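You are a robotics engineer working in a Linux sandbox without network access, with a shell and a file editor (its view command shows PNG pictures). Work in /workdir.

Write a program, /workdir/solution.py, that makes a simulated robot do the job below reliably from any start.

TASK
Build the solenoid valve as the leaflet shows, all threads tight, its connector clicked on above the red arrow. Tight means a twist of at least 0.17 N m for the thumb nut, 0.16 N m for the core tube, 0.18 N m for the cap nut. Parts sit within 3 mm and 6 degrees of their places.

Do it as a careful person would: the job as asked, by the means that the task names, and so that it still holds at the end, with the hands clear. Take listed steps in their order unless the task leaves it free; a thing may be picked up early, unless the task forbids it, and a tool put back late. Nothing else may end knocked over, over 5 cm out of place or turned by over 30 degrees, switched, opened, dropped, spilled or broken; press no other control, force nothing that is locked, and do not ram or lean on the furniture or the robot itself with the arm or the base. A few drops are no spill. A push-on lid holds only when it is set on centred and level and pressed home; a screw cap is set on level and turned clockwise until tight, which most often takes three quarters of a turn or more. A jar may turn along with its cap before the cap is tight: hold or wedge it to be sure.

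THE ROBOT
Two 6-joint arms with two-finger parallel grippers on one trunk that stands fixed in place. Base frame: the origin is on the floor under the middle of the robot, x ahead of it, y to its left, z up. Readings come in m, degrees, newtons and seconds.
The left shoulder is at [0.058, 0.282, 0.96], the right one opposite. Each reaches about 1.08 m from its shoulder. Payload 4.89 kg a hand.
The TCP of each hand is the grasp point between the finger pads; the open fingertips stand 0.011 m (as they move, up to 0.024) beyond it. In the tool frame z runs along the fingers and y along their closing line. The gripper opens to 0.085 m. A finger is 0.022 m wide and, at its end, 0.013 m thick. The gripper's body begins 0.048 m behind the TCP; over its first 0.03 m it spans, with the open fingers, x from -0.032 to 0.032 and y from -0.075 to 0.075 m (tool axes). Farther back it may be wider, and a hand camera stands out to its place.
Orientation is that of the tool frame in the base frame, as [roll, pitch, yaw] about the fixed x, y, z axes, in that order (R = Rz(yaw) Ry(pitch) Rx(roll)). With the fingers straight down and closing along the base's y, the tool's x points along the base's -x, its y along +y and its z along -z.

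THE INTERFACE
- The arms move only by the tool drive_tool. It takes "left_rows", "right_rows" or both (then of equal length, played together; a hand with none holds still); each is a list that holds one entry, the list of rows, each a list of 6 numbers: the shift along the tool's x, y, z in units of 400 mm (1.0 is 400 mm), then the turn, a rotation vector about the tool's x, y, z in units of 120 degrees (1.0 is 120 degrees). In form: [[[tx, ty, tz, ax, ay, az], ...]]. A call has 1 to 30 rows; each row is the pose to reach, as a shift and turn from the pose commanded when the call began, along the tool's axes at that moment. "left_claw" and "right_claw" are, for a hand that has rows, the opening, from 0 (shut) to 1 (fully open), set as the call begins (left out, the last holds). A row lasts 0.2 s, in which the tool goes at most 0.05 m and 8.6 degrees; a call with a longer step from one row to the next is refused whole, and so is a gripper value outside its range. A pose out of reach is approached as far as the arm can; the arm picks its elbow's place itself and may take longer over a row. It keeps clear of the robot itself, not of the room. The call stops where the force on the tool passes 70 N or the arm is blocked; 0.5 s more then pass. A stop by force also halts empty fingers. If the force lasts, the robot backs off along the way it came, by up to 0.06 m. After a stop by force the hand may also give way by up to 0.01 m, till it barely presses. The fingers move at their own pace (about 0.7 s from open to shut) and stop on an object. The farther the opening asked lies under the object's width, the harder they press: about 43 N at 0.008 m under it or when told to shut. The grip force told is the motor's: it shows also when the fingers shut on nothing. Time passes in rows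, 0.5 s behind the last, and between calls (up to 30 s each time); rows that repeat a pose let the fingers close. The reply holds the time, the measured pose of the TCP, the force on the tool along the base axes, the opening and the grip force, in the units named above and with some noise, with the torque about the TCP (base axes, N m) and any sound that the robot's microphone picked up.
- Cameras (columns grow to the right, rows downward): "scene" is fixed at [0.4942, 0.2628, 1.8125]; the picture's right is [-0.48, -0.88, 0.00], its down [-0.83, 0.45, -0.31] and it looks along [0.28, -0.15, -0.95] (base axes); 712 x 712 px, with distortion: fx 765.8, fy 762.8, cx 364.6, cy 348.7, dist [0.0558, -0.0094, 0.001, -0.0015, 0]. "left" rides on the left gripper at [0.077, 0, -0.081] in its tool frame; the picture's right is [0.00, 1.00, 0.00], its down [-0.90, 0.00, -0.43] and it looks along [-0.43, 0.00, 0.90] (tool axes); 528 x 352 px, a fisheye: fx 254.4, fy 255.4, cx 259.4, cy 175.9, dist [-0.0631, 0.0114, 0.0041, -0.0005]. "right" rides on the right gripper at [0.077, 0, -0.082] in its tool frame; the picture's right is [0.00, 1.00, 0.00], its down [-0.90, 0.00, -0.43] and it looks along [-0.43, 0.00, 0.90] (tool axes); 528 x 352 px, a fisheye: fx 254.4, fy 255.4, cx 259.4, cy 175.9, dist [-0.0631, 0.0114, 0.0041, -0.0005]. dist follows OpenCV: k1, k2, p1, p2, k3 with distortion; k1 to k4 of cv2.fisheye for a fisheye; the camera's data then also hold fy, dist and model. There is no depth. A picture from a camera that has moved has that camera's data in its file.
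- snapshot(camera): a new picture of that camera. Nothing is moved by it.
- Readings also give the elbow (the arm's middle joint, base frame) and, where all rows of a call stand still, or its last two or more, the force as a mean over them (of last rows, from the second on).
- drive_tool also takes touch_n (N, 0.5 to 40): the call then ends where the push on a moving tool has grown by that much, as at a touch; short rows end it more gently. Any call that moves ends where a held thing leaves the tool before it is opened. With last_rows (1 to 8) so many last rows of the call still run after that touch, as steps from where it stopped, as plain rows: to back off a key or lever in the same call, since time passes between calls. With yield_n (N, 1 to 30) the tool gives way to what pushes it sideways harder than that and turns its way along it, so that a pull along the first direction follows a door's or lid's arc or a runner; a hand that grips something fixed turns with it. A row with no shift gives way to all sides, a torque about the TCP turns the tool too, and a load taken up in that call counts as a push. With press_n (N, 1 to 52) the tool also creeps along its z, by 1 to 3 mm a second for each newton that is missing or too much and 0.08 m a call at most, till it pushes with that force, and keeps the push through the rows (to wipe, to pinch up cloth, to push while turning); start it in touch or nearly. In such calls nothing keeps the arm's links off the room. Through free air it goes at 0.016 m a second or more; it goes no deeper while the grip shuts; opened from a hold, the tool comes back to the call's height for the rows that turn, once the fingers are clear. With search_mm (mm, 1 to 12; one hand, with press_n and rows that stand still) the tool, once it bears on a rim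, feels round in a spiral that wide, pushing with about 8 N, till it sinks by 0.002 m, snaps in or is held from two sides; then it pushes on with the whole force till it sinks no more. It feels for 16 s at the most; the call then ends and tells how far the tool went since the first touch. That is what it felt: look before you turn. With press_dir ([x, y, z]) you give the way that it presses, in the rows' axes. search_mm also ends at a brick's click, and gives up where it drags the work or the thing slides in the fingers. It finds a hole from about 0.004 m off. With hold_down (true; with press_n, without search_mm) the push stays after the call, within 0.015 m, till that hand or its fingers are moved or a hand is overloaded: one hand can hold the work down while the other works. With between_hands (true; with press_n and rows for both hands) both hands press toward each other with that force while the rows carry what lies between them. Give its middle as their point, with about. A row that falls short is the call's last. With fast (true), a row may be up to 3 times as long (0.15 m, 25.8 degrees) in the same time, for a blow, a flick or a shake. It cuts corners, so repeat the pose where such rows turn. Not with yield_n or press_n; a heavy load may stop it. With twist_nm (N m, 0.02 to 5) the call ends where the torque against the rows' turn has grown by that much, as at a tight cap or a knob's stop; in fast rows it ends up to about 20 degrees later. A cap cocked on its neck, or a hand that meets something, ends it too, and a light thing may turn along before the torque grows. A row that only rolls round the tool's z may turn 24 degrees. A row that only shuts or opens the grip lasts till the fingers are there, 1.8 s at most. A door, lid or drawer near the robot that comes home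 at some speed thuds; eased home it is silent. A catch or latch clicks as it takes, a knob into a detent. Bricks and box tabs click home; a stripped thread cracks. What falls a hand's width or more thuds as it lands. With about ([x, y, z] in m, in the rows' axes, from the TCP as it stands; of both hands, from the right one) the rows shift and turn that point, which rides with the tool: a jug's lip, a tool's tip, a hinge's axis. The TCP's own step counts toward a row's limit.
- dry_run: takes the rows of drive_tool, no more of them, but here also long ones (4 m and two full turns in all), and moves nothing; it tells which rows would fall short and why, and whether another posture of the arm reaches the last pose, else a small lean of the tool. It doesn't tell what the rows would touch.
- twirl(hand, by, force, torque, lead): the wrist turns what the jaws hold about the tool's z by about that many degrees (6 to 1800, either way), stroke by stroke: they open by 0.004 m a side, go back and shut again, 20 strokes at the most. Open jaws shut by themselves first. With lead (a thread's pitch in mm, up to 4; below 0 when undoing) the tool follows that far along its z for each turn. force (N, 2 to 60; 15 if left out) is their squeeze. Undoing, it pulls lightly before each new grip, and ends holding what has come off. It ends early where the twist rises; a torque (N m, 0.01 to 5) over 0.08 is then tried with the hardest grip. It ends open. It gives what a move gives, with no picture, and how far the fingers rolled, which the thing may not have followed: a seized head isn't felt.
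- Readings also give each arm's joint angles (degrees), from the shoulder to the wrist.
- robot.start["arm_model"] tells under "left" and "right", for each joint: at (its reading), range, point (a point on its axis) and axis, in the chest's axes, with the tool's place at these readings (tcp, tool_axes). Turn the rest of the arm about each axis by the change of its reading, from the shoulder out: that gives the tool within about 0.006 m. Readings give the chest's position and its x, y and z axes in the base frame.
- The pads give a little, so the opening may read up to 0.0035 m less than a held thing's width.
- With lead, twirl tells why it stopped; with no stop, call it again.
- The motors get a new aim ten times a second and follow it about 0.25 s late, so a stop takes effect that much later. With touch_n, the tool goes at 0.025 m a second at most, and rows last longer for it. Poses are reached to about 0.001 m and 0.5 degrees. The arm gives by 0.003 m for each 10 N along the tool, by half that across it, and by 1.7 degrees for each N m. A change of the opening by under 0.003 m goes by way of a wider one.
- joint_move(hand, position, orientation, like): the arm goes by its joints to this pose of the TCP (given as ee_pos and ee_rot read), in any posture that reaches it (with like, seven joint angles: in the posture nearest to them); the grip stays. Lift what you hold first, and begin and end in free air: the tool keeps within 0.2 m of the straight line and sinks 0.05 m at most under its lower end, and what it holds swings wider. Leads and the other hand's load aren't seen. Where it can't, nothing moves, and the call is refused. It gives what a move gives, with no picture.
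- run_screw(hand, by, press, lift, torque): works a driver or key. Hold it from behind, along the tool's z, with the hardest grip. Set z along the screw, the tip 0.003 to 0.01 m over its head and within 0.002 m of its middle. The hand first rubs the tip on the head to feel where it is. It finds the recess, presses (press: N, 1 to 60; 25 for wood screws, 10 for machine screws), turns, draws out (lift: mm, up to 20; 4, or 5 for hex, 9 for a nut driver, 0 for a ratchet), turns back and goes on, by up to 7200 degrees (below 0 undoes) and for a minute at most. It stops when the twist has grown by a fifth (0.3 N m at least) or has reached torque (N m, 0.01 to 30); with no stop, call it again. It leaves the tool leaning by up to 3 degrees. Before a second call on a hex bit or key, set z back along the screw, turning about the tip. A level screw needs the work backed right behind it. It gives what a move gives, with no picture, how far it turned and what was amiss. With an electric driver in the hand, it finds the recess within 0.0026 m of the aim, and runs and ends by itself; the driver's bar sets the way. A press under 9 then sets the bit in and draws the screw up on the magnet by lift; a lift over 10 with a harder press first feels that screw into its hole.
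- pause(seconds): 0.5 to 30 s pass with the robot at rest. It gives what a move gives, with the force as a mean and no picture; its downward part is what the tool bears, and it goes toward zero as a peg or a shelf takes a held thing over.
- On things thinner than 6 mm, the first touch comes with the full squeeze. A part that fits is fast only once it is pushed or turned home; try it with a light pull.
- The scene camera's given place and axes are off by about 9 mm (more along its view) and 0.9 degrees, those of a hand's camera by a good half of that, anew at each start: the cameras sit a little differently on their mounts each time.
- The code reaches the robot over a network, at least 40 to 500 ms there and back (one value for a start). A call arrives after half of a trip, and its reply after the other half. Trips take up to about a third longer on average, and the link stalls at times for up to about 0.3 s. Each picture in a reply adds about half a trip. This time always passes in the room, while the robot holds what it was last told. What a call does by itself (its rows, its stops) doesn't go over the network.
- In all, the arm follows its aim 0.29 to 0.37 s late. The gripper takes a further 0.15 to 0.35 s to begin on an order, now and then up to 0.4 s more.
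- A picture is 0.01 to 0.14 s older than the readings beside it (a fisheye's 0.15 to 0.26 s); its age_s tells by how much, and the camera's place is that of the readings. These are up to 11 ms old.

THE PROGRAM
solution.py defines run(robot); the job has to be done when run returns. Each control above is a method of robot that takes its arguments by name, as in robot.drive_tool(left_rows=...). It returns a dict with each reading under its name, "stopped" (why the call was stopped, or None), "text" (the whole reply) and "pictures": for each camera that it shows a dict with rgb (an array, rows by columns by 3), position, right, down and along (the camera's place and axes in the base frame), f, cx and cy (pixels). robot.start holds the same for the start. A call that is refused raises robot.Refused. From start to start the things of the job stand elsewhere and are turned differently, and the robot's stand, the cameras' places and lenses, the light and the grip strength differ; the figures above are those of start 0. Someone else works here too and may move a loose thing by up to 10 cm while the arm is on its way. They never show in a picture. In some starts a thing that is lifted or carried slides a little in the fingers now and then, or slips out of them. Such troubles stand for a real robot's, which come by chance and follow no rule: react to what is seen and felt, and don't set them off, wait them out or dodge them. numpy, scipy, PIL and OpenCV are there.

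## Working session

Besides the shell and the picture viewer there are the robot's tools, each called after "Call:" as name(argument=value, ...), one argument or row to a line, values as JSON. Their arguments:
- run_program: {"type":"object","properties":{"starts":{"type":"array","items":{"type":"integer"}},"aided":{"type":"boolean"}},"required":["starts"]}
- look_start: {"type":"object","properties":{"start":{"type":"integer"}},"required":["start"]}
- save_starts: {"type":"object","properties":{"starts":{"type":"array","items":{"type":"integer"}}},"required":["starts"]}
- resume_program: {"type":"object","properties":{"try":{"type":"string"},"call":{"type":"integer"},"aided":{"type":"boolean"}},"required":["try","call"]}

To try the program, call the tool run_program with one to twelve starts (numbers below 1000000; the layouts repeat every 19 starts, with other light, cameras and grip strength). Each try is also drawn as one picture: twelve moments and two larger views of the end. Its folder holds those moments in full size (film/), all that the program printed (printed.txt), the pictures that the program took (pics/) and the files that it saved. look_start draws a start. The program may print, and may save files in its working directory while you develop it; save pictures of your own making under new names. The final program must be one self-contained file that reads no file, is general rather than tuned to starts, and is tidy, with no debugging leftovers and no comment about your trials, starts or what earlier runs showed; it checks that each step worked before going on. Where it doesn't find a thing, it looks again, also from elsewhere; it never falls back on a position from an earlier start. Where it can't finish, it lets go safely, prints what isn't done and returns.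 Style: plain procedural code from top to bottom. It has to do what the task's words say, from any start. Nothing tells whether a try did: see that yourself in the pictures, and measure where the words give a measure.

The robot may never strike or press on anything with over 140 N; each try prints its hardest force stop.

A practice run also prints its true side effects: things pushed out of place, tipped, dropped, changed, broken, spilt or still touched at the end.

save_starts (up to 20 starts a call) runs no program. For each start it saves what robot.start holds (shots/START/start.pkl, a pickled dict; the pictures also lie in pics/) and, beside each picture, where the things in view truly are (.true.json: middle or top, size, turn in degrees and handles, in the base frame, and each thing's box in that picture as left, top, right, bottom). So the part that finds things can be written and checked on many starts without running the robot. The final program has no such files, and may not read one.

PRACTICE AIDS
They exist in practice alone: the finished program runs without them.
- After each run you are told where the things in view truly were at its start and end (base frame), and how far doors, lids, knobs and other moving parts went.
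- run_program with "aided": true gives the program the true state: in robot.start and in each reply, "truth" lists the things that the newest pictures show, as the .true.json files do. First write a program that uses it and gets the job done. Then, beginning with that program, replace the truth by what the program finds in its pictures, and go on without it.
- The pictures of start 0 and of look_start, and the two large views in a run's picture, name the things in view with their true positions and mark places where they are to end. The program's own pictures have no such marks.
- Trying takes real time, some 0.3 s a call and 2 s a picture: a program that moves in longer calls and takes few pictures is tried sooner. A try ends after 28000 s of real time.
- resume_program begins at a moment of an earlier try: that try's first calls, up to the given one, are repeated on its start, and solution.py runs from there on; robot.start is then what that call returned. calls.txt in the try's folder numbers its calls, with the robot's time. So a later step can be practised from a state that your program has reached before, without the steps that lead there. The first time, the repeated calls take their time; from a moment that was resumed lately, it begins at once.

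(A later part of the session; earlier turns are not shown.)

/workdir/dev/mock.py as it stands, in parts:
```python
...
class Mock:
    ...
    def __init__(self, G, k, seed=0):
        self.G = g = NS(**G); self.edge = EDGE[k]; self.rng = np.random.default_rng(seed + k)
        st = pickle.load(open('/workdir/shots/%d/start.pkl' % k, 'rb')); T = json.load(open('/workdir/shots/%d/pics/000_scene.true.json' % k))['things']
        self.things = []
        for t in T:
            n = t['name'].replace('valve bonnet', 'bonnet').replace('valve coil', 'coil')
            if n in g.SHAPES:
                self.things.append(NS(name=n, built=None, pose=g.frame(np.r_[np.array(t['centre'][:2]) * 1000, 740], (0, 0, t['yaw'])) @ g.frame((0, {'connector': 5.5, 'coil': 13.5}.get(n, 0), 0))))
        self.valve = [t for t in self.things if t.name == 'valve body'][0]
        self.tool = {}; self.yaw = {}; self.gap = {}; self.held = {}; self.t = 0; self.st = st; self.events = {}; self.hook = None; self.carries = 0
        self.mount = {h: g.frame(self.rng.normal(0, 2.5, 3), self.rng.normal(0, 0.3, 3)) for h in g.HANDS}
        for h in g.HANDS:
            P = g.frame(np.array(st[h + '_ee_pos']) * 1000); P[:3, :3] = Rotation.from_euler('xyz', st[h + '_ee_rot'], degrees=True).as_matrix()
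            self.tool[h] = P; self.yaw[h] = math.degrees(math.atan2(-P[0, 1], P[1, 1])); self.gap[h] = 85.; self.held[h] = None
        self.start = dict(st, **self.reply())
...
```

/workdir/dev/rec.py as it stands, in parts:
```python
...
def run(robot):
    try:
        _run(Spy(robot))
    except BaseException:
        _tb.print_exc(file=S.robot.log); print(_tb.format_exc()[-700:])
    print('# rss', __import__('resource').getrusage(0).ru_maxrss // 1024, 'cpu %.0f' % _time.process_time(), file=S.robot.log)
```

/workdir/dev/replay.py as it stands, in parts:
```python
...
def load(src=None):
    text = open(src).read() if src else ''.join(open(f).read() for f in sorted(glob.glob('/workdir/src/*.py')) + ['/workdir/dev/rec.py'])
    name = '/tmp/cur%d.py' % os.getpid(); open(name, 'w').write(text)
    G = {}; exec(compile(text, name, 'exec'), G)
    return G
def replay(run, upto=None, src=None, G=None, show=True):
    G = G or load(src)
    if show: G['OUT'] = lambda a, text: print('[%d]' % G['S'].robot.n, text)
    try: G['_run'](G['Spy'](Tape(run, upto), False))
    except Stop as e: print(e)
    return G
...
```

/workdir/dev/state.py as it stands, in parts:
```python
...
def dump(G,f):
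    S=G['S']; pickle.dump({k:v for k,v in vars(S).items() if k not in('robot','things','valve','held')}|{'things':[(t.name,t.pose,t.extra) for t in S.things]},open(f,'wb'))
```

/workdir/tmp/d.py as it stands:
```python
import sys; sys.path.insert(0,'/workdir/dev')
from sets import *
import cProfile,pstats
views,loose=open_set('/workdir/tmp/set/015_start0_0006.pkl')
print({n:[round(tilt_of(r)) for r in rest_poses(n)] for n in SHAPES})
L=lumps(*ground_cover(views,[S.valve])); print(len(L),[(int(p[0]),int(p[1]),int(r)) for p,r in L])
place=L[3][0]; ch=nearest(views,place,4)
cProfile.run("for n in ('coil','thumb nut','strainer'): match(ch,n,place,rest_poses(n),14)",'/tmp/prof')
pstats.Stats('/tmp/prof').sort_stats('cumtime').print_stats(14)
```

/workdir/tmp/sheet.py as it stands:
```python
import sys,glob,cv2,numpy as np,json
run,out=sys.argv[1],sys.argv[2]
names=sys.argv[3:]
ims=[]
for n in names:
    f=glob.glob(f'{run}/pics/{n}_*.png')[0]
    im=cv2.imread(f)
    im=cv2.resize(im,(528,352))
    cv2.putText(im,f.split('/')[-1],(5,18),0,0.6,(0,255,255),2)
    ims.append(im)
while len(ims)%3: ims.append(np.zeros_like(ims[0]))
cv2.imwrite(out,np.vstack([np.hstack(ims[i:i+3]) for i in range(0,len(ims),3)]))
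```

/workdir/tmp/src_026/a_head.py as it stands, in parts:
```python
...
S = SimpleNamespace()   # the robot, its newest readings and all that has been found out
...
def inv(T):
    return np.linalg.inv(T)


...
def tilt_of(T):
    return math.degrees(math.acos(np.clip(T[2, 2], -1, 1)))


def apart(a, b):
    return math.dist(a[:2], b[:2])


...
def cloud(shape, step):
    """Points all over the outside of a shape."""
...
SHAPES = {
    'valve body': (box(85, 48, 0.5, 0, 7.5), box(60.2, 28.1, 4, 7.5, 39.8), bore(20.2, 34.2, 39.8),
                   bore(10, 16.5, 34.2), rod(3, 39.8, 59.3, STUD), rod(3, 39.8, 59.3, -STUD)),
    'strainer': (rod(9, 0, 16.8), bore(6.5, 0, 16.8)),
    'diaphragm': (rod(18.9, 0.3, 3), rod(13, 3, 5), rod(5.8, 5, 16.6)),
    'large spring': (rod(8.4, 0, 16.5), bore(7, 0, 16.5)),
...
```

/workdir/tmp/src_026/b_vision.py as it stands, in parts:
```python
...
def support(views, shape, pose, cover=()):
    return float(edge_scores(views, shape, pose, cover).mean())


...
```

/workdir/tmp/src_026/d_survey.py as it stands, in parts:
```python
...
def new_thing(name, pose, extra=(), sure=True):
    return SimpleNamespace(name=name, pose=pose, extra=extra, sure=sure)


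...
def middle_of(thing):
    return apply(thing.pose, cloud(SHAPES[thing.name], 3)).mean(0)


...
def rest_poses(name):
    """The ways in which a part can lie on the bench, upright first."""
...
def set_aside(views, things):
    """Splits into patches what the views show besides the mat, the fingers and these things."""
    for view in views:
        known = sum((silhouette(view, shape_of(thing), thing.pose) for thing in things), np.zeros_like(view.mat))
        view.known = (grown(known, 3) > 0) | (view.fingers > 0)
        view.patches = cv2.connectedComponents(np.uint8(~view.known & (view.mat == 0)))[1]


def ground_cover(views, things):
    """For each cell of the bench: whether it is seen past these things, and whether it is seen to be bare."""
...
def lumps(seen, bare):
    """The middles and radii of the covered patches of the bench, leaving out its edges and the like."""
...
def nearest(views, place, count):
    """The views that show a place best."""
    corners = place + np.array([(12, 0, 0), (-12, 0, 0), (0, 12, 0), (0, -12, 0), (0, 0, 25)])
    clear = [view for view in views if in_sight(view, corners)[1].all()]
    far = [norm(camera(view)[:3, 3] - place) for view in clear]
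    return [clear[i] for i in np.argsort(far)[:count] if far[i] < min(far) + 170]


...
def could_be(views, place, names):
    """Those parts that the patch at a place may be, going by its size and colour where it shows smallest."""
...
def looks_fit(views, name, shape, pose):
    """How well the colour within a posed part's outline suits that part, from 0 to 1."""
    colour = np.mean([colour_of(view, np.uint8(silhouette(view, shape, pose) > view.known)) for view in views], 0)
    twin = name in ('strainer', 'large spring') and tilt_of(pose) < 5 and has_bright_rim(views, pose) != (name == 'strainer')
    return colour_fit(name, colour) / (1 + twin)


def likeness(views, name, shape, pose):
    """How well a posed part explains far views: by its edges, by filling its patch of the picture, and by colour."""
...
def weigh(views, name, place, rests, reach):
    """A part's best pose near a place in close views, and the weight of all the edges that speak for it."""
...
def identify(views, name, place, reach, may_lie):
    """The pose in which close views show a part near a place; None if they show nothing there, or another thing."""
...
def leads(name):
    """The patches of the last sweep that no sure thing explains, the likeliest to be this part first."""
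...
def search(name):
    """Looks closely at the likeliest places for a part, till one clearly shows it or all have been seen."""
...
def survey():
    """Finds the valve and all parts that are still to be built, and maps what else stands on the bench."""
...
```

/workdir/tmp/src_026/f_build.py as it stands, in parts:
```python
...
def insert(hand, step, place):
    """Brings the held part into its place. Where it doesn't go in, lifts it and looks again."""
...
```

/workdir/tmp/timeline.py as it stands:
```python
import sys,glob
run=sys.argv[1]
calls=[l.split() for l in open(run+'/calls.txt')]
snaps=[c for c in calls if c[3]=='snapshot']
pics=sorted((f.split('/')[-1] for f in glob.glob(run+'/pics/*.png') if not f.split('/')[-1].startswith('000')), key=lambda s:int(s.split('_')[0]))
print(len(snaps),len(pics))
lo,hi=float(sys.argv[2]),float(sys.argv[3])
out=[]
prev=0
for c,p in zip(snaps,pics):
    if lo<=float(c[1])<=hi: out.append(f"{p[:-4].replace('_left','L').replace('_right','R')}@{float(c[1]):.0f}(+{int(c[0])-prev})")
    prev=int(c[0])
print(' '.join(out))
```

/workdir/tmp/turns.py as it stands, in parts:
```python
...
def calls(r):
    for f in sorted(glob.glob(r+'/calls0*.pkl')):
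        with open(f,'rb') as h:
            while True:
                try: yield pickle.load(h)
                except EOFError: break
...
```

```bash
cd /workdir && python3 - <<'E'
import glob,re,collections,numpy as np
d=collections.defaultdict(list)
for f in sorted(glob.glob('runs/02[1-5]_*/log.txt')):
    L=[l for l in open(f,errors='ignore') if l.startswith('#')]
    for i,l in enumerate(L):
        m=re.search(r'inspected ([a-z ]+?) \[.*\] ([\d.-]+)\s*(<.*)?$',l.strip())
        if m:
            prev=' '.join(L[max(0,i-3):i])
            kind='after' if re.search('down |screwed|tighten|pressed|felt',prev) else 'other'
            d[m[1],kind].append(float(m[2]))
for k,v in sorted(d.items()): print(k,len(v),np.round(np.sort(v)[:7],2),round(float(np.median(v)),2))
E
python3 tmp/timeline.py runs/026_start129 2100 2500
```

```text
('bonnet', 'after') 47 [0.56 0.58 0.58 0.58 0.58 0.58 0.59] 0.63
('cap nut', 'after') 26 [0.53 0.55 0.56 0.56 0.57 0.6  0.6 ] 0.63
('coil', 'after') 56 [0.55 0.69 0.7  0.71 0.71 0.71 0.72] 0.76
('coil', 'other') 29 [0.7  0.72 0.73 0.74 0.74 0.74 0.74] 0.77
('coil ring', 'after') 30 [0.77 0.79 0.8  0.8  0.81 0.81 0.82] 0.86
('connector', 'after') 26 [0.37 0.63 0.66 0.69 0.69 0.7  0.7 ] 0.72
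('connector', 'other') 2 [0.59 0.61] 0.6
('core tube', 'after') 30 [0.42 0.46 0.47 0.47 0.47 0.47 0.48] 0.5
('diaphragm', 'after') 29 [0.79 0.8  0.8  0.81 0.81 0.81 0.81] 0.83
('large spring', 'after') 29 [0.44 0.45 0.45 0.45 0.46 0.46 0.48] 0.53
('large spring', 'other') 2 [0.41 0.42] 0.41
('plunger', 'after') 26 [0.58 0.59 0.59 0.59 0.6  0.6  0.6 ] 0.62
('small spring', 'after') 26 [0.33 0.4  0.42 0.43 0.44 0.44 0.45] 0.48
('strainer', 'after') 29 [0.64 0.65 0.68 0.69 0.69 0.71 0.73] 0.77
('thumb nut', 'after') 52 [0.47 0.49 0.5  0.52 0.52 0.54 0.55] 0.65
326 326
755L@2150(+83) 757L@2155(+2) 759L@2160(+2) 761L@2165(+2) 763L@2172(+2) 765L@2177(+2) 767L@2211(+2) 769L@2216(+2) 771L@2224(+2) 773L@2230(+2) 775L@2235(+2) 777L@2242(+2) 780R@2255(+3) 782R@2260(+2) 785R@2267(+2) 788R@2283(+3) 790R@2288(+2) 792R@2293(+2) 794R@2298(+2) 796R@2306(+2) 798R@2311(+2) 800R@2318(+2) 803R@2324(+3) 809R@2338(+6) 811R@2343(+2)
```

```bash
cd /workdir && python3 tmp/sheet.py runs/026_start129 tmp/v129c.png 800 803 809; python3 tmp/timeline.py runs/026_start127 850 1300;  python3 tmp/timeline.py runs/026_start121 1150 1700; echo; python3 tmp/timeline.py runs/026_start125 1450 2200
```

```text
183 183
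335R@850(+2) 337R@853(+2) 339R@856(+2) 341R@864(+2) 343R@866(+2) 345R@869(+2) 349R@909(+3) 351R@913(+2) 353R@918(+2) 355R@922(+2) 357R@929(+2) 359R@934(+2) 361R@940(+2) 364R@945(+3) 370R@957(+5) 372R@963(+2) 416R@1205(+40) 418R@1209(+2) 420R@1214(+2) 422R@1218(+2) 424R@1224(+2) 426R@1229(+2) 428R@1233(+2) 430R@1238(+2) 432R@1245(+2) 436R@1252(+3) 441R@1262(+5) 443R@1266(+2) 459R@1294(+16) 461R@1298(+2)
201 201
385L@1153(+3) 387L@1158(+2) 389L@1165(+2) 392R@1176(+3) 394R@1181(+2) 397R@1188(+2) 400L@1199(+3) 402L@1203(+2) 404L@1210(+2) 407R@1221(+3) 409R@1226(+2) 411R@1233(+2) 415L@1245(+4) 417L@1249(+2) 420L@1256(+2) 422L@1267(+2) 424L@1272(+2) 426L@1279(+2) 429L@1285(+3) 438L@1306(+9) 440L@1310(+2) 442L@1313(+2) 444L@1316(+2) 447L@1323(+2) 449L@1326(+2) 451L@1330(+2) 454R@1339(+3) 456R@1342(+2) 458R@1344(+2) 460R@1347(+2) 462R@1354(+2) 464R@1358(+2) 466R@1361(+2) 470L@1400(+3) 472L@1405(+2) 474L@1412(+2) 477R@1424(+3) 479R@1428(+2) 481R@1435(+2) 483R@1441(+2) 485R@1445(+2) 487R@1452(+2) 490L@1463(+3) 492L@1468(+2) 495L@1475(+2) 497L@1480(+2) 499L@1485(+2) 501L@1492(+2) 504R@1508(+3) 506R@1512(+2) 508R@1517(+2) 510R@1521(+2) 512R@1529(+2) 514R@1534(+2) 516R@1541(+2) 519R@1547(+3) 525R@1556(+5) 527R@1562(+2) 534R@1578(+7) 536R@1583(+2) 538R@1587(+2) 540R@1591(+2) 542R@1598(+2) 545R@1604(+3) 550R@1614(+5) 552R@1620(+2)

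231 231
546R@1458(+83) 548R@1463(+2) 550R@1467(+2) 552R@1471(+2) 554R@1476(+2) 556R@1481(+2) 558R@1499(+2) 560R@1503(+2) 562R@1510(+2) 565L@1521(+3) 567L@1526(+2) 570L@1532(+2) 573R@1542(+3) 575R@1547(+2) 577R@1554(+2) 579R@1558(+2) 581R@1563(+2) 583R@1570(+2) 586L@1580(+3) 588L@1584(+2) 590L@1591(+2) 593L@1596(+3) 595L@1599(+2) 597L@1602(+2) 599L@1605(+2) 601L@1612(+2) 604L@1615(+2) 606L@1618(+2) 609R@1627(+3) 611R@1630(+2) 613R@1632(+2) 615R@1635(+2) 617R@1642(+2) 619R@1645(+2) 621R@1648(+2) 623R@1682(+2) 625R@1686(+2) 627R@1693(+2) 630R@1706(+2) 632R@1711(+2) 634R@1717(+2) 638R@1732(+4) 649R@1768(+11) 651R@1772(+2) 653R@1776(+2) 655R@1781(+2) 657R@1788(+2) 659R@1792(+2) 662R@1798(+2) 666R@1809(+4) 673R@1821(+7) 676R@1830(+3) 688R@1852(+12) 690R@1856(+2) 692R@1860(+2) 694R@1865(+2) 696R@1871(+2) 699R@1876(+3) 705R@1886(+6) 707R@1892(+2) 720R@1913(+12) 722R@1918(+2) 724R@1922(+2) 726R@1926(+2) 728R@1933(+2) 731R@1939(+3) 737R@1950(+6) 739R@1957(+2)
```

View /workdir/tmp/v129c.png

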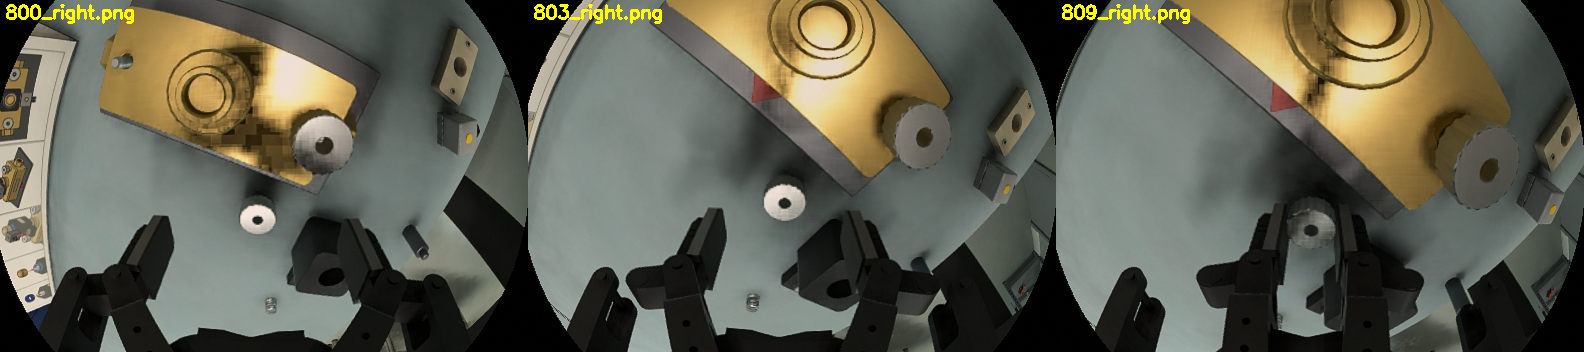

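```bash
cd /workdir && python3 tmp/sheet.py runs/026_start121 tmp/v121.png 385 392 400 407 415 422 426 429 470 477 483 512
```

```text
(no output)
```

View /workdir/tmp/v121.png

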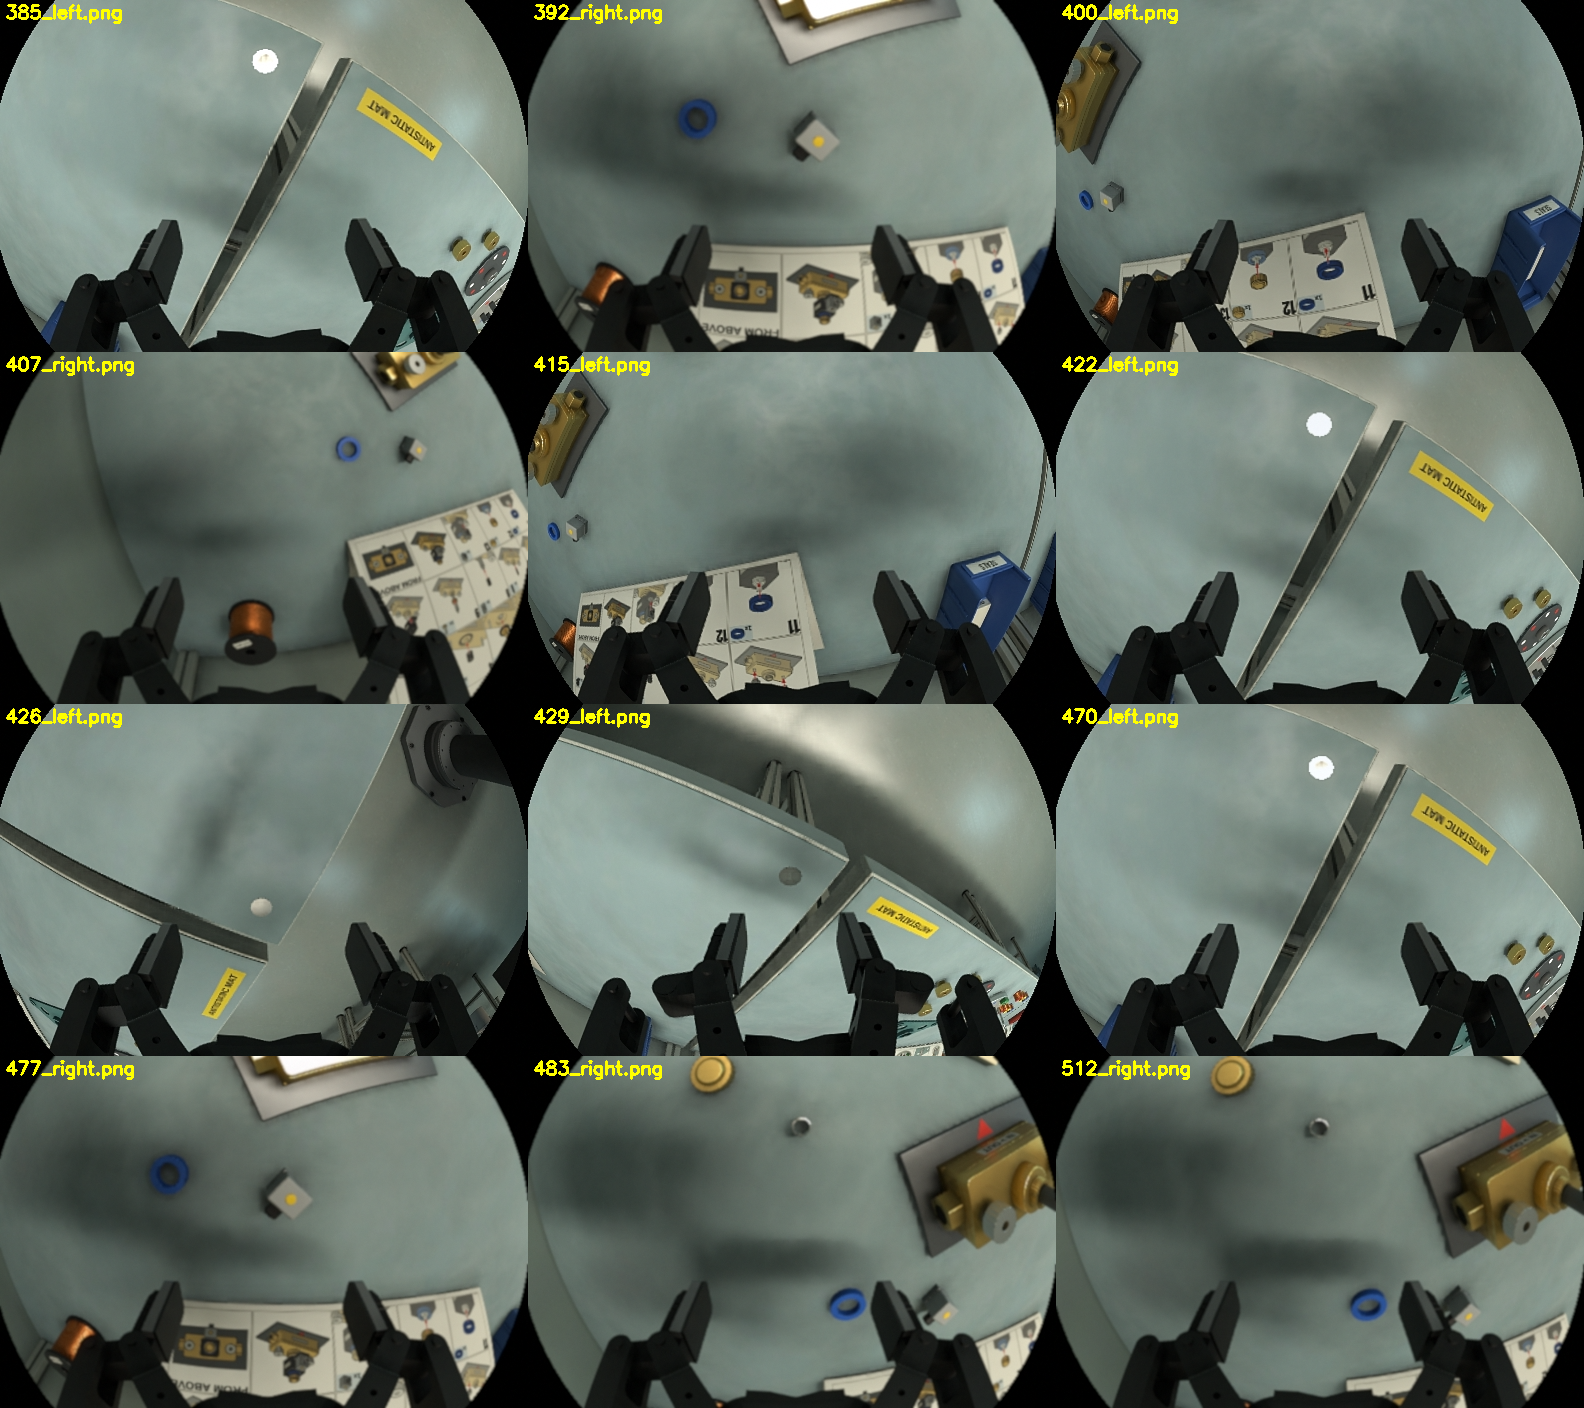

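```bash
cd /workdir && ls dev && cat dev/replay.py && cat runs/026_start121/pics/385_left.json | head -c 900; ls -t tmp/*.py | head -40 | tr '\n' ' '
```

```text
base.py
cal0.npy
cal1.py
cal2.py
cam.py
cl.py
downs.py
dumpat.py
ed.py
ex.py
ex1.py
ex2.py
ex3.py
ex4.py
exall.py
final.py
geo.py
holds.py
lg.sh
load.py
mk.sh
mkcl.py
mkex.py
mks.py
mkset.py
mock.py
mot.py
notes.sh
peek.py
peek2.py
pics.py
plan_real.py
plan_test.py
proto.py
rec.py
rec_test.py
replay.py
score.py
scramble.py
sets.py
showmap.py
showscore.py
state.py
surv.py
t1.py
t2.py
t3.py
tools.py
tq.py
vis.py
"""replay(run, upto=None, src=None): runs the code against a recorded try; returns its globals."""
import sys, glob, os, pickle, time, cv2, numpy as np
class Stop(BaseException): pass
def records(run):
    out = []
    for name in sorted(glob.glob('/workdir/runs/%s/calls*.pkl' % run)):
        with open(name, 'rb') as f:
            while True:
                try: out.append(pickle.load(f))
                except (EOFError, pickle.UnpicklingError): break
    return out
def decoded(r):
    r = dict(r); r['pictures'] = {c: dict(p, rgb=cv2.imdecode(p['rgb'], 1)) for c, p in r.get('pictures', {}).items()}
    return r
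class Tape:
    class Refused(Exception): pass
    def __init__(self, run, upto):
        self.recs = records(run); self.start = decoded(self.recs[0][2]); self.i = 0; self.upto = upto or 10 ** 9; self.warned = 0
    def __getattr__(self, name):
        def call(**kw):
            self.i += 1
            if self.i >= len(self.recs) or self.i > self.upto: raise Stop('end of tape at %d' % self.i)
            n, k, r = self.recs[self.i]
            if n != name or set(k) != set(kw): raise Stop('diverged at %d: %s %s vs %s %s' % (self.i, name, list(kw), n, list(k)))
            for key in k:
                if 'rows' in key and abs(np.array(k[key][0][-1]) - kw[key][0][-1]).max() > 0.02 and self.warned < 3:
                    self.warned += 1; print('rows differ at', self.i)
            if 'refused' in r: raise self.Refused(r['refused'])
            return decoded(r)
        return call
def load(src=None):
    text = open(src).read() if src else ''.join(open(f).read() for f in sorted(glob.glob('/workdir/src/*.py')) + ['/workdir/dev/rec.py'])
    name = '/tmp/cur%d.py' % os.getpid(); open(name, 'w').write(text)
    G = {}; exec(compile(text, name, 'exec'), G)
    return G
def replay(run, upto=None, src=None, G=None, show=True):
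    G = G or load(src)
    if show: G['OUT'] = lambda a, text: print('[%d]' % G['S'].robot.n, text)
    try: G['_run'](G['Spy'](Tape(run, upto), False))
    except Stop as e: print(e)
    return G
if __name__ == '__main__':
    replay(sys.argv[1], int(sys.argv[2]) if len(sys.argv) > 2 else None)
{"position": [0.6135, 0.5693, 0.9004], "right": [-0.4088, 0.9126, -0.0025], "down": [0.8224, 0.3696, 0.4323], "along": [0.3955, 0.1746, -0.9017], "f": 254.4, "cx": 259.4, "cy": 175.9, "fy": 255.4, "dist": [-0.0631, 0.0114, 0.0041, -0.0005], "model": "fisheye", "age_s": 0.24}tmp/timeline.py tmp/sheet.py tmp/solution_026.py tmp/e40.py tmp/turns.py tmp/forces.py tmp/sol022.py tmp/e4.py tmp/carr.py tmp/slips.py tmp/e3.py tmp/cy.py tmp/d11.py tmp/sol021.py tmp/e2.py tmp/d10.py tmp/e1.py tmp/e7.py tmp/d9.py tmp/d8.py tmp/d7.py tmp/d6.py tmp/sol020.py tmp/e6.py tmp/d5.py tmp/e5.py tmp/d4.py tmp/d3.py tmp/d2.py tmp/d1.py tmp/x.py tmp/sol019.py tmp/x2.py tmp/scr.py tmp/x1.py tmp/t.py tmp/t2.py tmp/sol018s.py tmp/sol018.py tmp/m2.py 
```

```bash
cd /workdir && cat dev/rec.py | head -60 && cat > tmp/pr.py <<'E'
"""Replays the pictures of a clean run."""
import sys,glob,json,cv2,numpy as np,pickle
sys.path.insert(0,'/workdir/dev')
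import replay
from types import SimpleNamespace as NS
NOM = np.eye(4); NOM[:3, :3] = np.array([[0, 1, 0], [-.9022, 0, -.4313], [-.4313, 0, .9022]]).T; NOM[:3, 3] = [77.2, 0, -81.5]
def setup(run,src=None):
    G=replay.load(src); G['note']=lambda *a: print('  ',*[np.round(x,2) if isinstance(x,(np.ndarray,float,np.floating)) else x for x in a])
    k=int(run.split('start')[1])%19
    st=pickle.load(open('/workdir/shots/%d/start.pkl'%k,'rb'))
    G['begin'](NS(start=st))
    files=sorted((f for f in glob.glob(f'/workdir/runs/{run}/pics/*.png') if not f.split('/')[-1].startswith('000')),key=lambda f:int(f.split('/')[-1].split('_')[0]))
    nums=[int(f.split('/')[-1].split('_')[0]) for f in files]
    def view(n,gap=85):
        f=files[nums.index(n)]; p=json.load(open(f[:-4]+'.json')); p['rgb']=cv2.imread(f)[...,::-1]
        given=np.eye(4); given[:3,:3]=np.array([p['right'],p['down'],p['along']]).T; given[:3,3]=np.array(p['position'])*1000
        return G['make_view']('left' if 'left' in f.split('/')[-1] else 'right',p,given@np.linalg.inv(NOM),gap)
    cur=NS(i=0)
    def nxt(hand,stance):
        v=view(nums[cur.i]); cur.i+=1
        assert v.hand==hand,(nums[cur.i-1],hand)
        return v
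    G['view_from']=nxt
    def seek(n): cur.i=nums.index(n)
    return G,view,seek
E
cat > tmp/p1.py <<'E'
from pr import *
G,view,seek=setup('026_start121'); S=G['S']; g=NS(**G)
g.survey()
for t in S.things: print(t.name,t.sure,np.round(t.pose[:3,3]))
S.done=7
print('leads',np.round(g.leads('small spring')))
for nums,place in (((385,387,389),None),((422,424,426),None),((483,485,487),(750,-301,740)),((512,514,516),(750,-301,740))):
    close=[view(n) for n in nums]
    if place is None: place=g.leads('small spring')[0]
    place=np.array(place,float)
    g.set_aside(close,[t for t in S.things if t.sure])
    pose=g.identify(close,'small spring',place,20,True)
    if pose is not None:
        sh=g.SHAPES['small spring']
        print(nums,np.round(pose[:3,3]),round(g.tilt_of(pose)),g.support(close,sh,pose),g.looks_fit(close,'small spring',sh,pose),[round(g.support([v],sh,pose),2) for v in close])
E
cd tmp && time python3 p1.py
```

```text
# ---- development recorder
import pickle as _pickle, time as _time, traceback as _tb
np.set_printoptions(precision=2, suppress=True, linewidth=200)
OUT = None; BUDGET = 5200
class Spy:
    def __init__(self, robot, live=True):
        self.r = robot; self.start = robot.start; self.Refused = robot.Refused; self.n = 0; self.truth = robot.start.get('truth'); self.live = live
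        self.cpu = _time.process_time(); self.log = open('log.txt' if live else '/workdir/tmp/replay.txt', 'w', buffering=1)
        self.keep('start', {}, robot.start)
    def keep(self, name, kw, r):
        if self.live:
            r = dict(r)
            r['pictures'] = {c: dict(p, rgb=cv2.imencode('.png', p['rgb'])[1]) for c, p in (r.get('pictures') or {}).items()}
            with open('calls%02d.pkl' % (self.n // 300), 'ab') as f: _pickle.dump((name, kw, r), f)
    def __getattr__(self, name):
        def call(**kw):
            self.n += 1
            if self.n > 3000 or S.last['t'] > BUDGET: raise SystemExit('budget')
            cpu = _time.process_time() - self.cpu
            kw = PROVOKE(self, name, kw)
            try:
                r = getattr(self.r, name)(**kw)
            except self.Refused as e:
                self.keep(name, kw, {'refused': str(e)}); print(self.n, name, 'REFUSED', e, file=self.log)
                raise
            self.keep(name, kw, r)
            self.cpu = _time.process_time()
            if name == 'snapshot':
                self.truth = r.get('truth')
                print(self.n, S.last['t'], 'snap', kw['camera'][0], 'cpu %.1f' % cpu if cpu > 1 else '', file=self.log)
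            else:
                hs = [h for h in HANDS if h + '_rows' in kw or kw.get('hand') == h] or HANDS
                for h in hs:
                    extra = [l for l in r['text'].split('\n') if not l.startswith(('t:', 'left_', 'right_', 'chest', 'left joints', 'right joints'))]
                    rows = kw.get(h + '_rows')
                    print(self.n, r['t'], name[:5], h[0], {k: (round(v, 3) if isinstance(v, float) else v) for k, v in kw.items() if 'rows' not in k and k != 'hand'} or '', '' if rows is None else '%d %s' % (len(rows[0]), np.round(np.array(rows[0][-1]) * ([400] * 3 + [120] * 3), 1)),
                          '->', np.round(np.array(r[h + '_ee_pos']) * 1000, 1), r[h + '_ee_rot'], 'F', r.get(h + '_mean force') or r[h + '_contact_force'], 'T', r[h + '_wrist_torque'], 'g', round(r[h + '_finger_gap'] * 1000, 1), r[h + '_finger_force'], ' | '.join(extra), 'cpu %.1f' % cpu if cpu > 1 else '', file=self.log)
            return r
        return call
def PROVOKE(spy, name, kw): return kw
def _true(name, place):
    name = {'bonnet': 'valve bonnet', 'coil': 'valve coil'}.get(name, name)
    out = []
    for t in S.robot.truth or ():
        if t['name'] == name:
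            off = {'connector': 5.5, 'valve coil': 13.5}.get(name, 0)
            p = apply(frame(np.r_[np.array(t['centre'][:2]) * 1000, t['foot_top_z'][0] * 1000], (0, 0, t['yaw'])), np.array([0, off, 0.]))
            out.append((apart(p, place), '<true %s yaw %.0f tilt %.0f>' % (np.round(p, 0), t['yaw'], t['tilt'])))
    return min(out)[1] if out else ''
def note(*a):
    extra = ''
    if a[0] in ('seen', 'found'): extra = _true(a[1], a[3 if a[0] == 'seen' else 2])
    elif a[0] in ('calibrated', 'sighted'): extra = _true('valve body', a[2])
    elif a[0] in ('inspected', 'hold'): extra = _true(a[1], place_of(STEPS[S.done], S.valve.pose)[:3, 3])
    text = ' '.join(str(round(float(x), 2)) if isinstance(x, (float, np.floating)) else str(x) for x in a)
    print('# [%d %.0fs]' % (S.robot.n, S.last['t']), text, extra, file=S.robot.log)
    if OUT: OUT(a, text + ' ' + extra)
_run = run
   wall -593.5 0.58 0.15
   seen valve body 0.53 [ 764.05 -134.71  740.  ] 121 0
   calibrated left [ 761.02 -137.27  739.62] 120.86 [-2.41  1.63 -5.8 ] [0.66 0.7  0.7  0.68 0.74 0.64 0.74 0.68] [0.29 0.09 0.18]
   arrow 0 723
   calibrated right [ 760.17 -136.4   740.01] -58.99 [-2.77 -1.99 -8.33] [0.71 0.71 0.7  0.69 0.66 0.65 0.69 0.75] [ 0.15  0.26 -0.23]
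   arrow 760 0
   seen diaphragm 0.82 [787.97 314.84 740.  ] 0 0
   seen coil ring 0.7 [ 893.26 -253.46  740.  ] 0 0
   seen bonnet 0.68 [770.48 431.42 740.  ] 36 0
   seen coil 0.62 [699.33  90.26 740.  ] -6 0
   seen cap nut 0.62 [ 711.46 -356.84  740.  ] 0 0
   seen strainer 0.56 [781.65 155.54 740.  ] 0 0
   seen block 0.52 [ 654.68 -171.88  740.  ] -89 0
   seen connector 0.47 [ 894.41 -158.27  740.  ] 57 0
   seen thumb nut 0.4 [677.   326.99 740.  ] 0 0
   seen plunger 0.4 [ 623.21 -307.72  740.  ] 0 0
   seen core tube 0.36 [ 625.67 -106.15  740.  ] 0 0
   seen thumb nut 0.33 [810.57  38.44 740.  ] 0 0
   seen large spring 0.23 [946.71  93.92 740.  ] 0 0
   seen small spring 0.21 [ 749.99 -298.96  740.  ] 0 0
valve body True [ 760. -136.  740.]
diaphragm True [788. 315. 740.]
coil ring True [ 893. -253.  740.]
bonnet True [770. 431. 740.]
coil True [699.  90. 740.]
cap nut True [ 711. -357.  740.]
strainer True [782. 156. 740.]
block True [ 655. -172.  740.]
connector True [ 894. -158.  740.]
thumb nut True [677. 327. 740.]
plunger True [ 623. -308.  740.]
core tube True [ 626. -106.  740.]
thumb nut False [811.  38. 740.]
large spring False [947.  94. 740.]
small spring False [ 750. -299.  740.]
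leads [[ 613.  569.  740.]
 [ 908. -168.  740.]
 [ 749. -303.  740.]
 [ 947.   92.  740.]
 [1125. -420.  740.]
 [1004.  125.  740.]
 [ 997.   44.  740.]
 [1004.  -28.  740.]
 [ 994.   91.  740.]
 [ 806.   37.  740.]
 [ 991.  141.  740.]
 [ 996.   17.  740.]]
   examined small spring 15.26 0.31 0.79 [-16.5  -12.08]
(385, 387, 389) [616. 574. 746.] 90 0.31249155001325113 0.7951594404896772 [0.5, 0.28, 0.19]
   examined small spring 13.0 0.31 0.75 [-13.49 -10.15]
(422, 424, 426) [617. 571. 746.] 90 0.3192183966513325 0.7410443109494049 [0.46, 0.18, 0.32]
   examined small spring 26.19 0.32 0.99 [-38.32 -15.24]
(483, 485, 487) [ 750. -301.  740.] 0 0.3174695045851912 0.9915120439650901 [0.51, 0.18, 0.29]
   examined small spring 30.11 0.33 0.99 [-42.08 -15.5 ]
(512, 514, 516) [ 750. -301.  740.] 0 0.3290186352483564 0.9898413907810294 [0.55, 0.22, 0.24]
real	1m39.339s
user	1m39.132s
sys	0m1.988s
```

```bash
cd /workdir/tmp && cat > p2.py <<'E'
"""For each run: first survey from the pictures; then lead features for each small part as if it had not been recognised."""
from pr import *
import re,math
from copy import copy
for run in sys.argv[1:]:
    G,view,seek=setup(run); S=G['S']; g=NS(**G); G['note']=lambda *a:None
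    k=int(run.split('start')[1])%19
    T=json.load(open('/workdir/shots/%d/pics/000_scene.true.json'%k))['things']
    g.survey()
    out=[]
    truth=[(t['name'].replace('valve bonnet','bonnet').replace('valve coil','coil'),np.array(t['centre'][:2])*1000) for t in T]
    missing=[n for n,p in truth if n in g.SHAPES and not any(t.name==n and g.apart(g.middle_of(t),p)<20 for t in S.things)]
    print(run,'unsure',[t.name for t in S.things if not t.sure],'missing',missing,flush=True)
    for name in {'small spring','large spring','plunger'}|set(missing):
        reach=8+np.ptp(g.cloud(g.SHAPES[name],3),axis=0).max()/3.5
        known=[t for t in S.as_swept if t.sure and t.name!=name]
        for place,radius in g.lumps(*g.ground_cover(S.swept,known)):
            views=g.nearest(S.swept,place,3)
            if radius<35 and views:
                pose,weight=g.weigh(views,name,place,g.rest_poses(name),reach)
                mid=g.middle_of(g.new_thing(name,pose))
                near=min(truth,key=lambda t:g.apart(t[1],mid))
                out.append(dict(run=run,name=name,place=place,mid=mid,radius=radius,weight=weight,n=len(views),could=len(g.could_be(views,place,[name])),
                    like=g.likeness(views,name,g.SHAPES[name],pose),tilt=g.tilt_of(pose),what=near[0] if g.apart(near[1],mid)<20 else '-'))
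    pickle.dump(out,open(f'/workdir/tmp/leads_{run}.pkl','wb'))
E
(OMP_NUM_THREADS=1 OPENBLAS_NUM_THREADS=1 timeout 570 python3 p2.py 026_start121 026_start119 026_start123 026_start127 026_start129 > p2a.txt 2>&1 &
OMP_NUM_THREADS=1 OPENBLAS_NUM_THREADS=1 timeout 570 python3 p2.py 026_start125 026_start120 026_start122 026_start124 026_start126 > p2b.txt 2>&1; wait); cat p2a.txt p2b.txt
```

```text
026_start121 unsure ['thumb nut', 'large spring', 'small spring'] missing []
026_start119 unsure ['thumb nut', 'small spring'] missing []
026_start123 unsure ['large spring', 'small spring'] missing []
026_start127 unsure [] missing []
026_start129 unsure ['thumb nut'] missing []
026_start125 unsure ['thumb nut', 'large spring', 'small spring', 'thumb nut'] missing ['plunger']
026_start120 unsure ['thumb nut', 'small spring'] missing []
026_start122 unsure ['small spring'] missing []
026_start124 unsure [] missing []
026_start126 unsure ['small spring'] missing []
```

```bash
cd /workdir/tmp && cat > p3.py <<'E'
import pickle,glob,math,numpy as np,sys
rows=[r for f in sorted(glob.glob('leads_*.pkl')) for r in pickle.load(open(f,'rb'))]
def old(r): return r['weight']*(1+r['could'])/math.sqrt(r['n'])
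def rank(rs,key):
    places=[]
    for r in sorted(rs,key=lambda r:-key(r)):
        if r['mid'][0]>610 and all(math.dist(r['mid'][:2],o['mid'][:2])>20 for o in places): places.append(r)
    return next((i for i,r in enumerate(places) if r['what']==r['name']),99),places
keys={'old':old,'add':lambda r:(max(r['weight'],0)/math.sqrt(r['n'])+3)*(1+2*r['could']),
 'like':lambda r:(r['like']+0.03)*(1+r['could']),'mix':lambda r:(max(r['weight'],0)/math.sqrt(r['n'])+2+40*r['like'])*(1+r['could'])}
for run in sorted({r['run'] for r in rows}):
    for name in sorted({r['name'] for r in rows if r['run']==run}):
        rs=[r for r in rows if r['run']==run and r['name']==name]
        t=[r for r in rs if r['what']==name]
        print(run[-3:],'%-13s'%name,len(rs),{k:rank(rs,f)[0] for k,f in keys.items()},[(round(r['weight'],1),r['could'],round(r['like'],2),round(r['radius'],1)) for r in t])
for run,name in (('026_start121','small spring'),('026_start125','plunger')):
    for r in rank([r for r in rows if r['run']==run and r['name']==name],old)[1][:12]:
        print(np.round(r['mid'][:2]),r['what'],'w %.1f n %d could %d like %.2f rad %.1f tilt %d'%(r['weight'],r['n'],r['could'],r['like'],r['radius'],r['tilt']))
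    print()
E
python3 p3.py
```

```text
119 large spring  18 {'old': 0, 'add': 0, 'like': 0, 'mix': 0} [(np.float64(80.3), 1, np.float64(0.41), np.float32(10.8))]
119 plunger       17 {'old': 0, 'add': 0, 'like': 0, 'mix': 0} [(np.float64(162.2), 1, np.float64(0.56), np.float32(8.8))]
119 small spring  17 {'old': 1, 'add': 1, 'like': 0, 'mix': 0} [(np.float64(36.1), 1, np.float64(0.32), np.float32(10.0))]
120 large spring  38 {'old': 0, 'add': 0, 'like': 0, 'mix': 0} [(np.float64(82.6), 1, np.float64(0.44), np.float32(8.8))]
120 plunger       38 {'old': 0, 'add': 0, 'like': 0, 'mix': 0} [(np.float64(137.1), 1, np.float64(0.56), np.float32(10.0))]
120 small spring  37 {'old': 0, 'add': 0, 'like': 0, 'mix': 0} [(np.float64(31.4), 1, np.float64(0.31), np.float32(7.2))]
121 large spring  18 {'old': 0, 'add': 0, 'like': 0, 'mix': 0} [(np.float64(43.6), 1, np.float64(0.32), np.float32(10.0))]
121 plunger       19 {'old': 0, 'add': 0, 'like': 0, 'mix': 0} [(np.float64(110.4), 1, np.float64(0.45), np.float32(10.0))]
121 small spring  18 {'old': 2, 'add': 2, 'like': 1, 'mix': 1} [(np.float64(9.2), 1, np.float64(0.21), np.float32(8.0))]
122 large spring  21 {'old': 0, 'add': 0, 'like': 0, 'mix': 0} [(np.float64(75.6), 1, np.float64(0.42), np.float32(11.2))]
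122 plunger       21 {'old': 0, 'add': 0, 'like': 0, 'mix': 0} [(np.float64(150.0), 1, np.float64(0.63), np.float32(10.0))]
122 small spring  20 {'old': 0, 'add': 0, 'like': 0, 'mix': 0} [(np.float64(23.9), 1, np.float64(0.28), np.float32(8.0))]
123 large spring  27 {'old': 0, 'add': 0, 'like': 0, 'mix': 0} [(np.float64(49.9), 1, np.float64(0.27), np.float32(11.6))]
123 plunger       27 {'old': 0, 'add': 0, 'like': 0, 'mix': 0} [(np.float64(154.9), 1, np.float64(0.59), np.float32(8.8))]
123 small spring  27 {'old': 2, 'add': 2, 'like': 2, 'mix': 2} [(np.float64(22.8), 1, np.float64(0.09), np.float32(7.2))]
124 large spring  14 {'old': 0, 'add': 0, 'like': 0, 'mix': 0} [(np.float64(66.9), 1, np.float64(0.37), np.float32(10.0))]
124 plunger       14 {'old': 0, 'add': 0, 'like': 0, 'mix': 0} [(np.float64(91.0), 1, np.float64(0.66), np.float32(8.4))]
124 small spring  14 {'old': 0, 'add': 0, 'like': 0, 'mix': 0} [(np.float64(32.8), 1, np.float64(0.31), np.float32(8.0))]
125 large spring  16 {'old': 0, 'add': 0, 'like': 0, 'mix': 0} [(np.float64(54.4), 1, np.float64(0.32), np.float32(10.0))]
125 plunger       16 {'old': 0, 'add': 0, 'like': 4, 'mix': 0} [(np.float64(44.2), 0, np.float64(0.1), np.float32(12.8))]
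125 small spring  16 {'old': 3, 'add': 2, 'like': 0, 'mix': 1} [(np.float64(16.0), 1, np.float64(0.23), np.float32(8.4))]
126 large spring  17 {'old': 0, 'add': 0, 'like': 0, 'mix': 0} [(np.float64(89.9), 1, np.float64(0.42), np.float32(10.0))]
126 plunger       17 {'old': 0, 'add': 0, 'like': 0, 'mix': 0} [(np.float64(159.8), 1, np.float64(0.64), np.float32(10.0))]
126 small spring  16 {'old': 0, 'add': 0, 'like': 0, 'mix': 0} [(np.float64(20.2), 1, np.float64(0.25), np.float32(7.2))]
127 large spring  8 {'old': 0, 'add': 0, 'like': 0, 'mix': 0} [(np.float64(83.3), 1, np.float64(0.45), np.float32(10.4))]
127 plunger       8 {'old': 0, 'add': 0, 'like': 0, 'mix': 0} [(np.float64(159.4), 1, np.float64(0.57), np.float32(10.0))]
127 small spring  8 {'old': 0, 'add': 0, 'like': 0, 'mix': 0} [(np.float64(57.9), 1, np.float64(0.42), np.float32(7.2))]
129 large spring  16 {'old': 0, 'add': 0, 'like': 0, 'mix': 0} [(np.float64(73.4), 1, np.float64(0.41), np.float32(8.8))]
129 plunger       16 {'old': 0, 'add': 0, 'like': 0, 'mix': 0} [(np.float64(116.7), 1, np.float64(0.59), np.float32(8.4))]
129 small spring  16 {'old': 0, 'add': 0, 'like': 0, 'mix': 0} [(np.float64(35.0), 1, np.float64(0.31), np.float32(8.4))]
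[613. 569.] - w 17.1 n 3 could 1 like 0.23 rad 8.0 tilt 90
[ 908. -168.] connector w 10.0 n 3 could 1 like 0.01 rad 6.0 tilt 90
[ 749. -303.] small spring w 9.2 n 3 could 1 like 0.21 rad 8.0 tilt 89
[947.  92.] large spring w 4.0 n 3 could 1 like 0.17 rad 10.0 tilt 90
[1125. -420.] - w 0.0 n 1 could 0 like 0.00 rad 18.0 tilt 90
[1004.  125.] - w -0.8 n 3 could 0 like 0.01 rad 14.0 tilt 90
[997.  44.] - w -5.6 n 2 could 0 like 0.01 rad 10.0 tilt 0
[1004.  -28.] - w -6.0 n 2 could 0 like 0.01 rad 6.0 tilt 0
[994.  91.] - w -6.4 n 2 could 0 like 0.01 rad 12.0 tilt 89
[806.  37.] thumb nut w -4.4 n 3 could 1 like 0.06 rad 14.0 tilt 89
[991. 141.] - w -10.3 n 3 could 0 like 0.01 rad 14.4 tilt 89
[996.  17.] - w -11.9 n 2 could 0 like 0.01 rad 8.0 tilt 90

[1103. -253.] plunger w 44.2 n 1 could 0 like 0.10 rad 12.8 tilt 0
[ 924. -182.] - w 12.8 n 2 could 1 like 0.07 rad 5.6 tilt 89
[1113.  404.] - w 10.5 n 1 could 0 like 0.02 rad 32.0 tilt 89
[718. 204.] thumb nut w 8.9 n 3 could 1 like 0.11 rad 14.8 tilt 90
[1116.  372.] - w 11.5 n 2 could 0 like 0.01 rad 32.0 tilt 89
[1016. -295.] - w 2.9 n 2 could 1 like 0.00 rad 6.0 tilt 89
[943.  30.] thumb nut w 1.7 n 3 could 1 like 0.13 rad 13.2 tilt 90
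[655. 610.] - w 0.0 n 2 could 0 like 0.00 rad 6.0 tilt 90
[ 652. -547.] - w 0.0 n 3 could 0 like 0.00 rad 12.0 tilt 0
[ 656. -603.] - w 0.0 n 2 could 0 like 0.00 rad 12.0 tilt 90
[ 864. -246.] core tube w -0.9 n 3 could 1 like 0.01 rad 5.6 tilt 90
[654. 518.] - w -11.3 n 3 could 1 like 0.02 rad 8.4 tilt 89
```

```bash
cd /workdir && python3 - <<'E'
import glob,re
for run in sorted(glob.glob('runs/026_*')):
    C=[l.split() for l in open(run+'/calls.txt')]
    t=[0]+[float(c[1]) for c in C]; n=['']+[c[3] for c in C]
    felt=re.findall(r'is tight: ([\d.]+)',open(run+'/printed.txt').read())
    out=[]
    i=1
    while i<len(n):
        if n[i]=='twirl':
            j=i+1
            while j<len(n) and n[j]=='drive_tool': j+=1
            if j-i>6 and n[j]=='snapshot' or j-i>12:
                s=''.join('.' if t[k]-t[k-1]<1.25 else 'o' for k in range(i+1,j))
                out.append(re.sub(r'\.+',lambda m:'(%d)'%len(m[0]),s))
            i=j
        else: i+=1
    print(run[-3:],list(zip(felt,out)) if len(out)==4 else (felt,out))
E
```

```text
119 [('0.28', 'oooo(12)ooooooo(5)o(4)o(1)ooooo(2)o(3)o(5)oooo'), ('0.28', 'ooooo(12)ooooo(12)oooo(4)o(7)oooo'), ('0.36', 'oooooo(4)oooo'), ('0.31', 'ooooo(12)ooooo(5)o(2)ooo(1)oooo(5)o(6)ooo')]
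120 [('0.55', 'oooo(2)oooo'), ('0.37', 'oooooo(1)oooo'), ('0.51', 'oooo(6)ooooo'), ('0.49', 'oo(1)o(1)oooo')]
121 [('0.42', 'oooo(1)ooo'), ('0.36', 'oooo(1)ooo'), ('0.71', 'oooo(1)oooo'), ('0.49', 'ooo(1)o(3)ooo')]
122 [('0.37', 'oooo(5)ooo'), ('0.39', 'oooo(5)o(6)oooo(1)oooo'), ('0.42', 'oooo(1)ooooo'), ('0.42', 'oooo(1)oooo')]
123 [('0.34', 'oooooo(5)o(5)ooooooo(12)oooo(12)oooo'), ('0.35', 'oooo(3)o(5)ooo'), ('0.47', 'oooo(1)o(7)oooo'), ('0.35', 'ooooooo(3)o(4)ooo')]
124 [('0.35', 'ooooo(1)ooo'), ('0.35', 'oooo(10)o(1)oooooo(3)oooooo'), ('0.58', 'oooo(2)o(3)ooooo'), ('0.35', 'oooo(3)oooo')]
125 [('0.26', 'ooooo(3)o(3)o(4)ooo(1)o(3)o(8)ooo(1)o(3)o(8)oooo'), ('0.27', 'oooooo(12)oo(1)o(12)oooo(1)o(12)oooo'), ('0.35', 'oooo(1)o(2)o(6)o(10)o(19)ooooooo(1)o(24)oooo(1)'), ('0.27', 'oo(1)o(4)o(7)oooooo(1)o(1)o(6)o(3)oo(1)oo(2)o(8)ooo')]
126 [('0.42', 'oooo(1)o(1)ooo'), ('0.41', 'oooo(5)ooo'), ('0.53', 'oooo(1)ooooo'), ('0.45', 'ooo(1)o(2)oooo')]
127 [('0.47', 'oooo(1)ooo'), ('0.39', 'oooo(3)ooo'), ('0.39', 'oooo(6)oooo'), ('0.37', 'ooooo(1)o(1)ooo')]
128 [('0.34', 'oooo(12)oo(1)o(12)oo(1)o(7)o(3)ooooo'), ('0.34', 'oooo(3)o(8)oooo(1)o(12)oo(1)o(12)oooo'), ('0.45', 'oooo(3)oooo'), ('0.38', 'oo(1)o(2)ooo')]
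129 [('0.31', 'oooo(3)o(3)o(4)ooooo(5)o(2)o(2)oooo(2)o(2)o(3)oo(1)oooo'), ('0.35', 'ooooo(3)oo(1)o(1)o(1)o(1)ooooo(1)o(3)o(2)o(3)oooooooo(2)ooo(2)o(1)ooo'), ('0.51', 'oooooooo(1)oooo'), ('0.42', 'ooooooo(4)o(2)oooo')]
130 [('0.45', 'oooo(5)ooo'), ('0.36', 'oooo(3)oooo'), ('0.50', 'oooo(9)oooo'), ('0.35', 'ooo(1)oo(1)ooo')]
```

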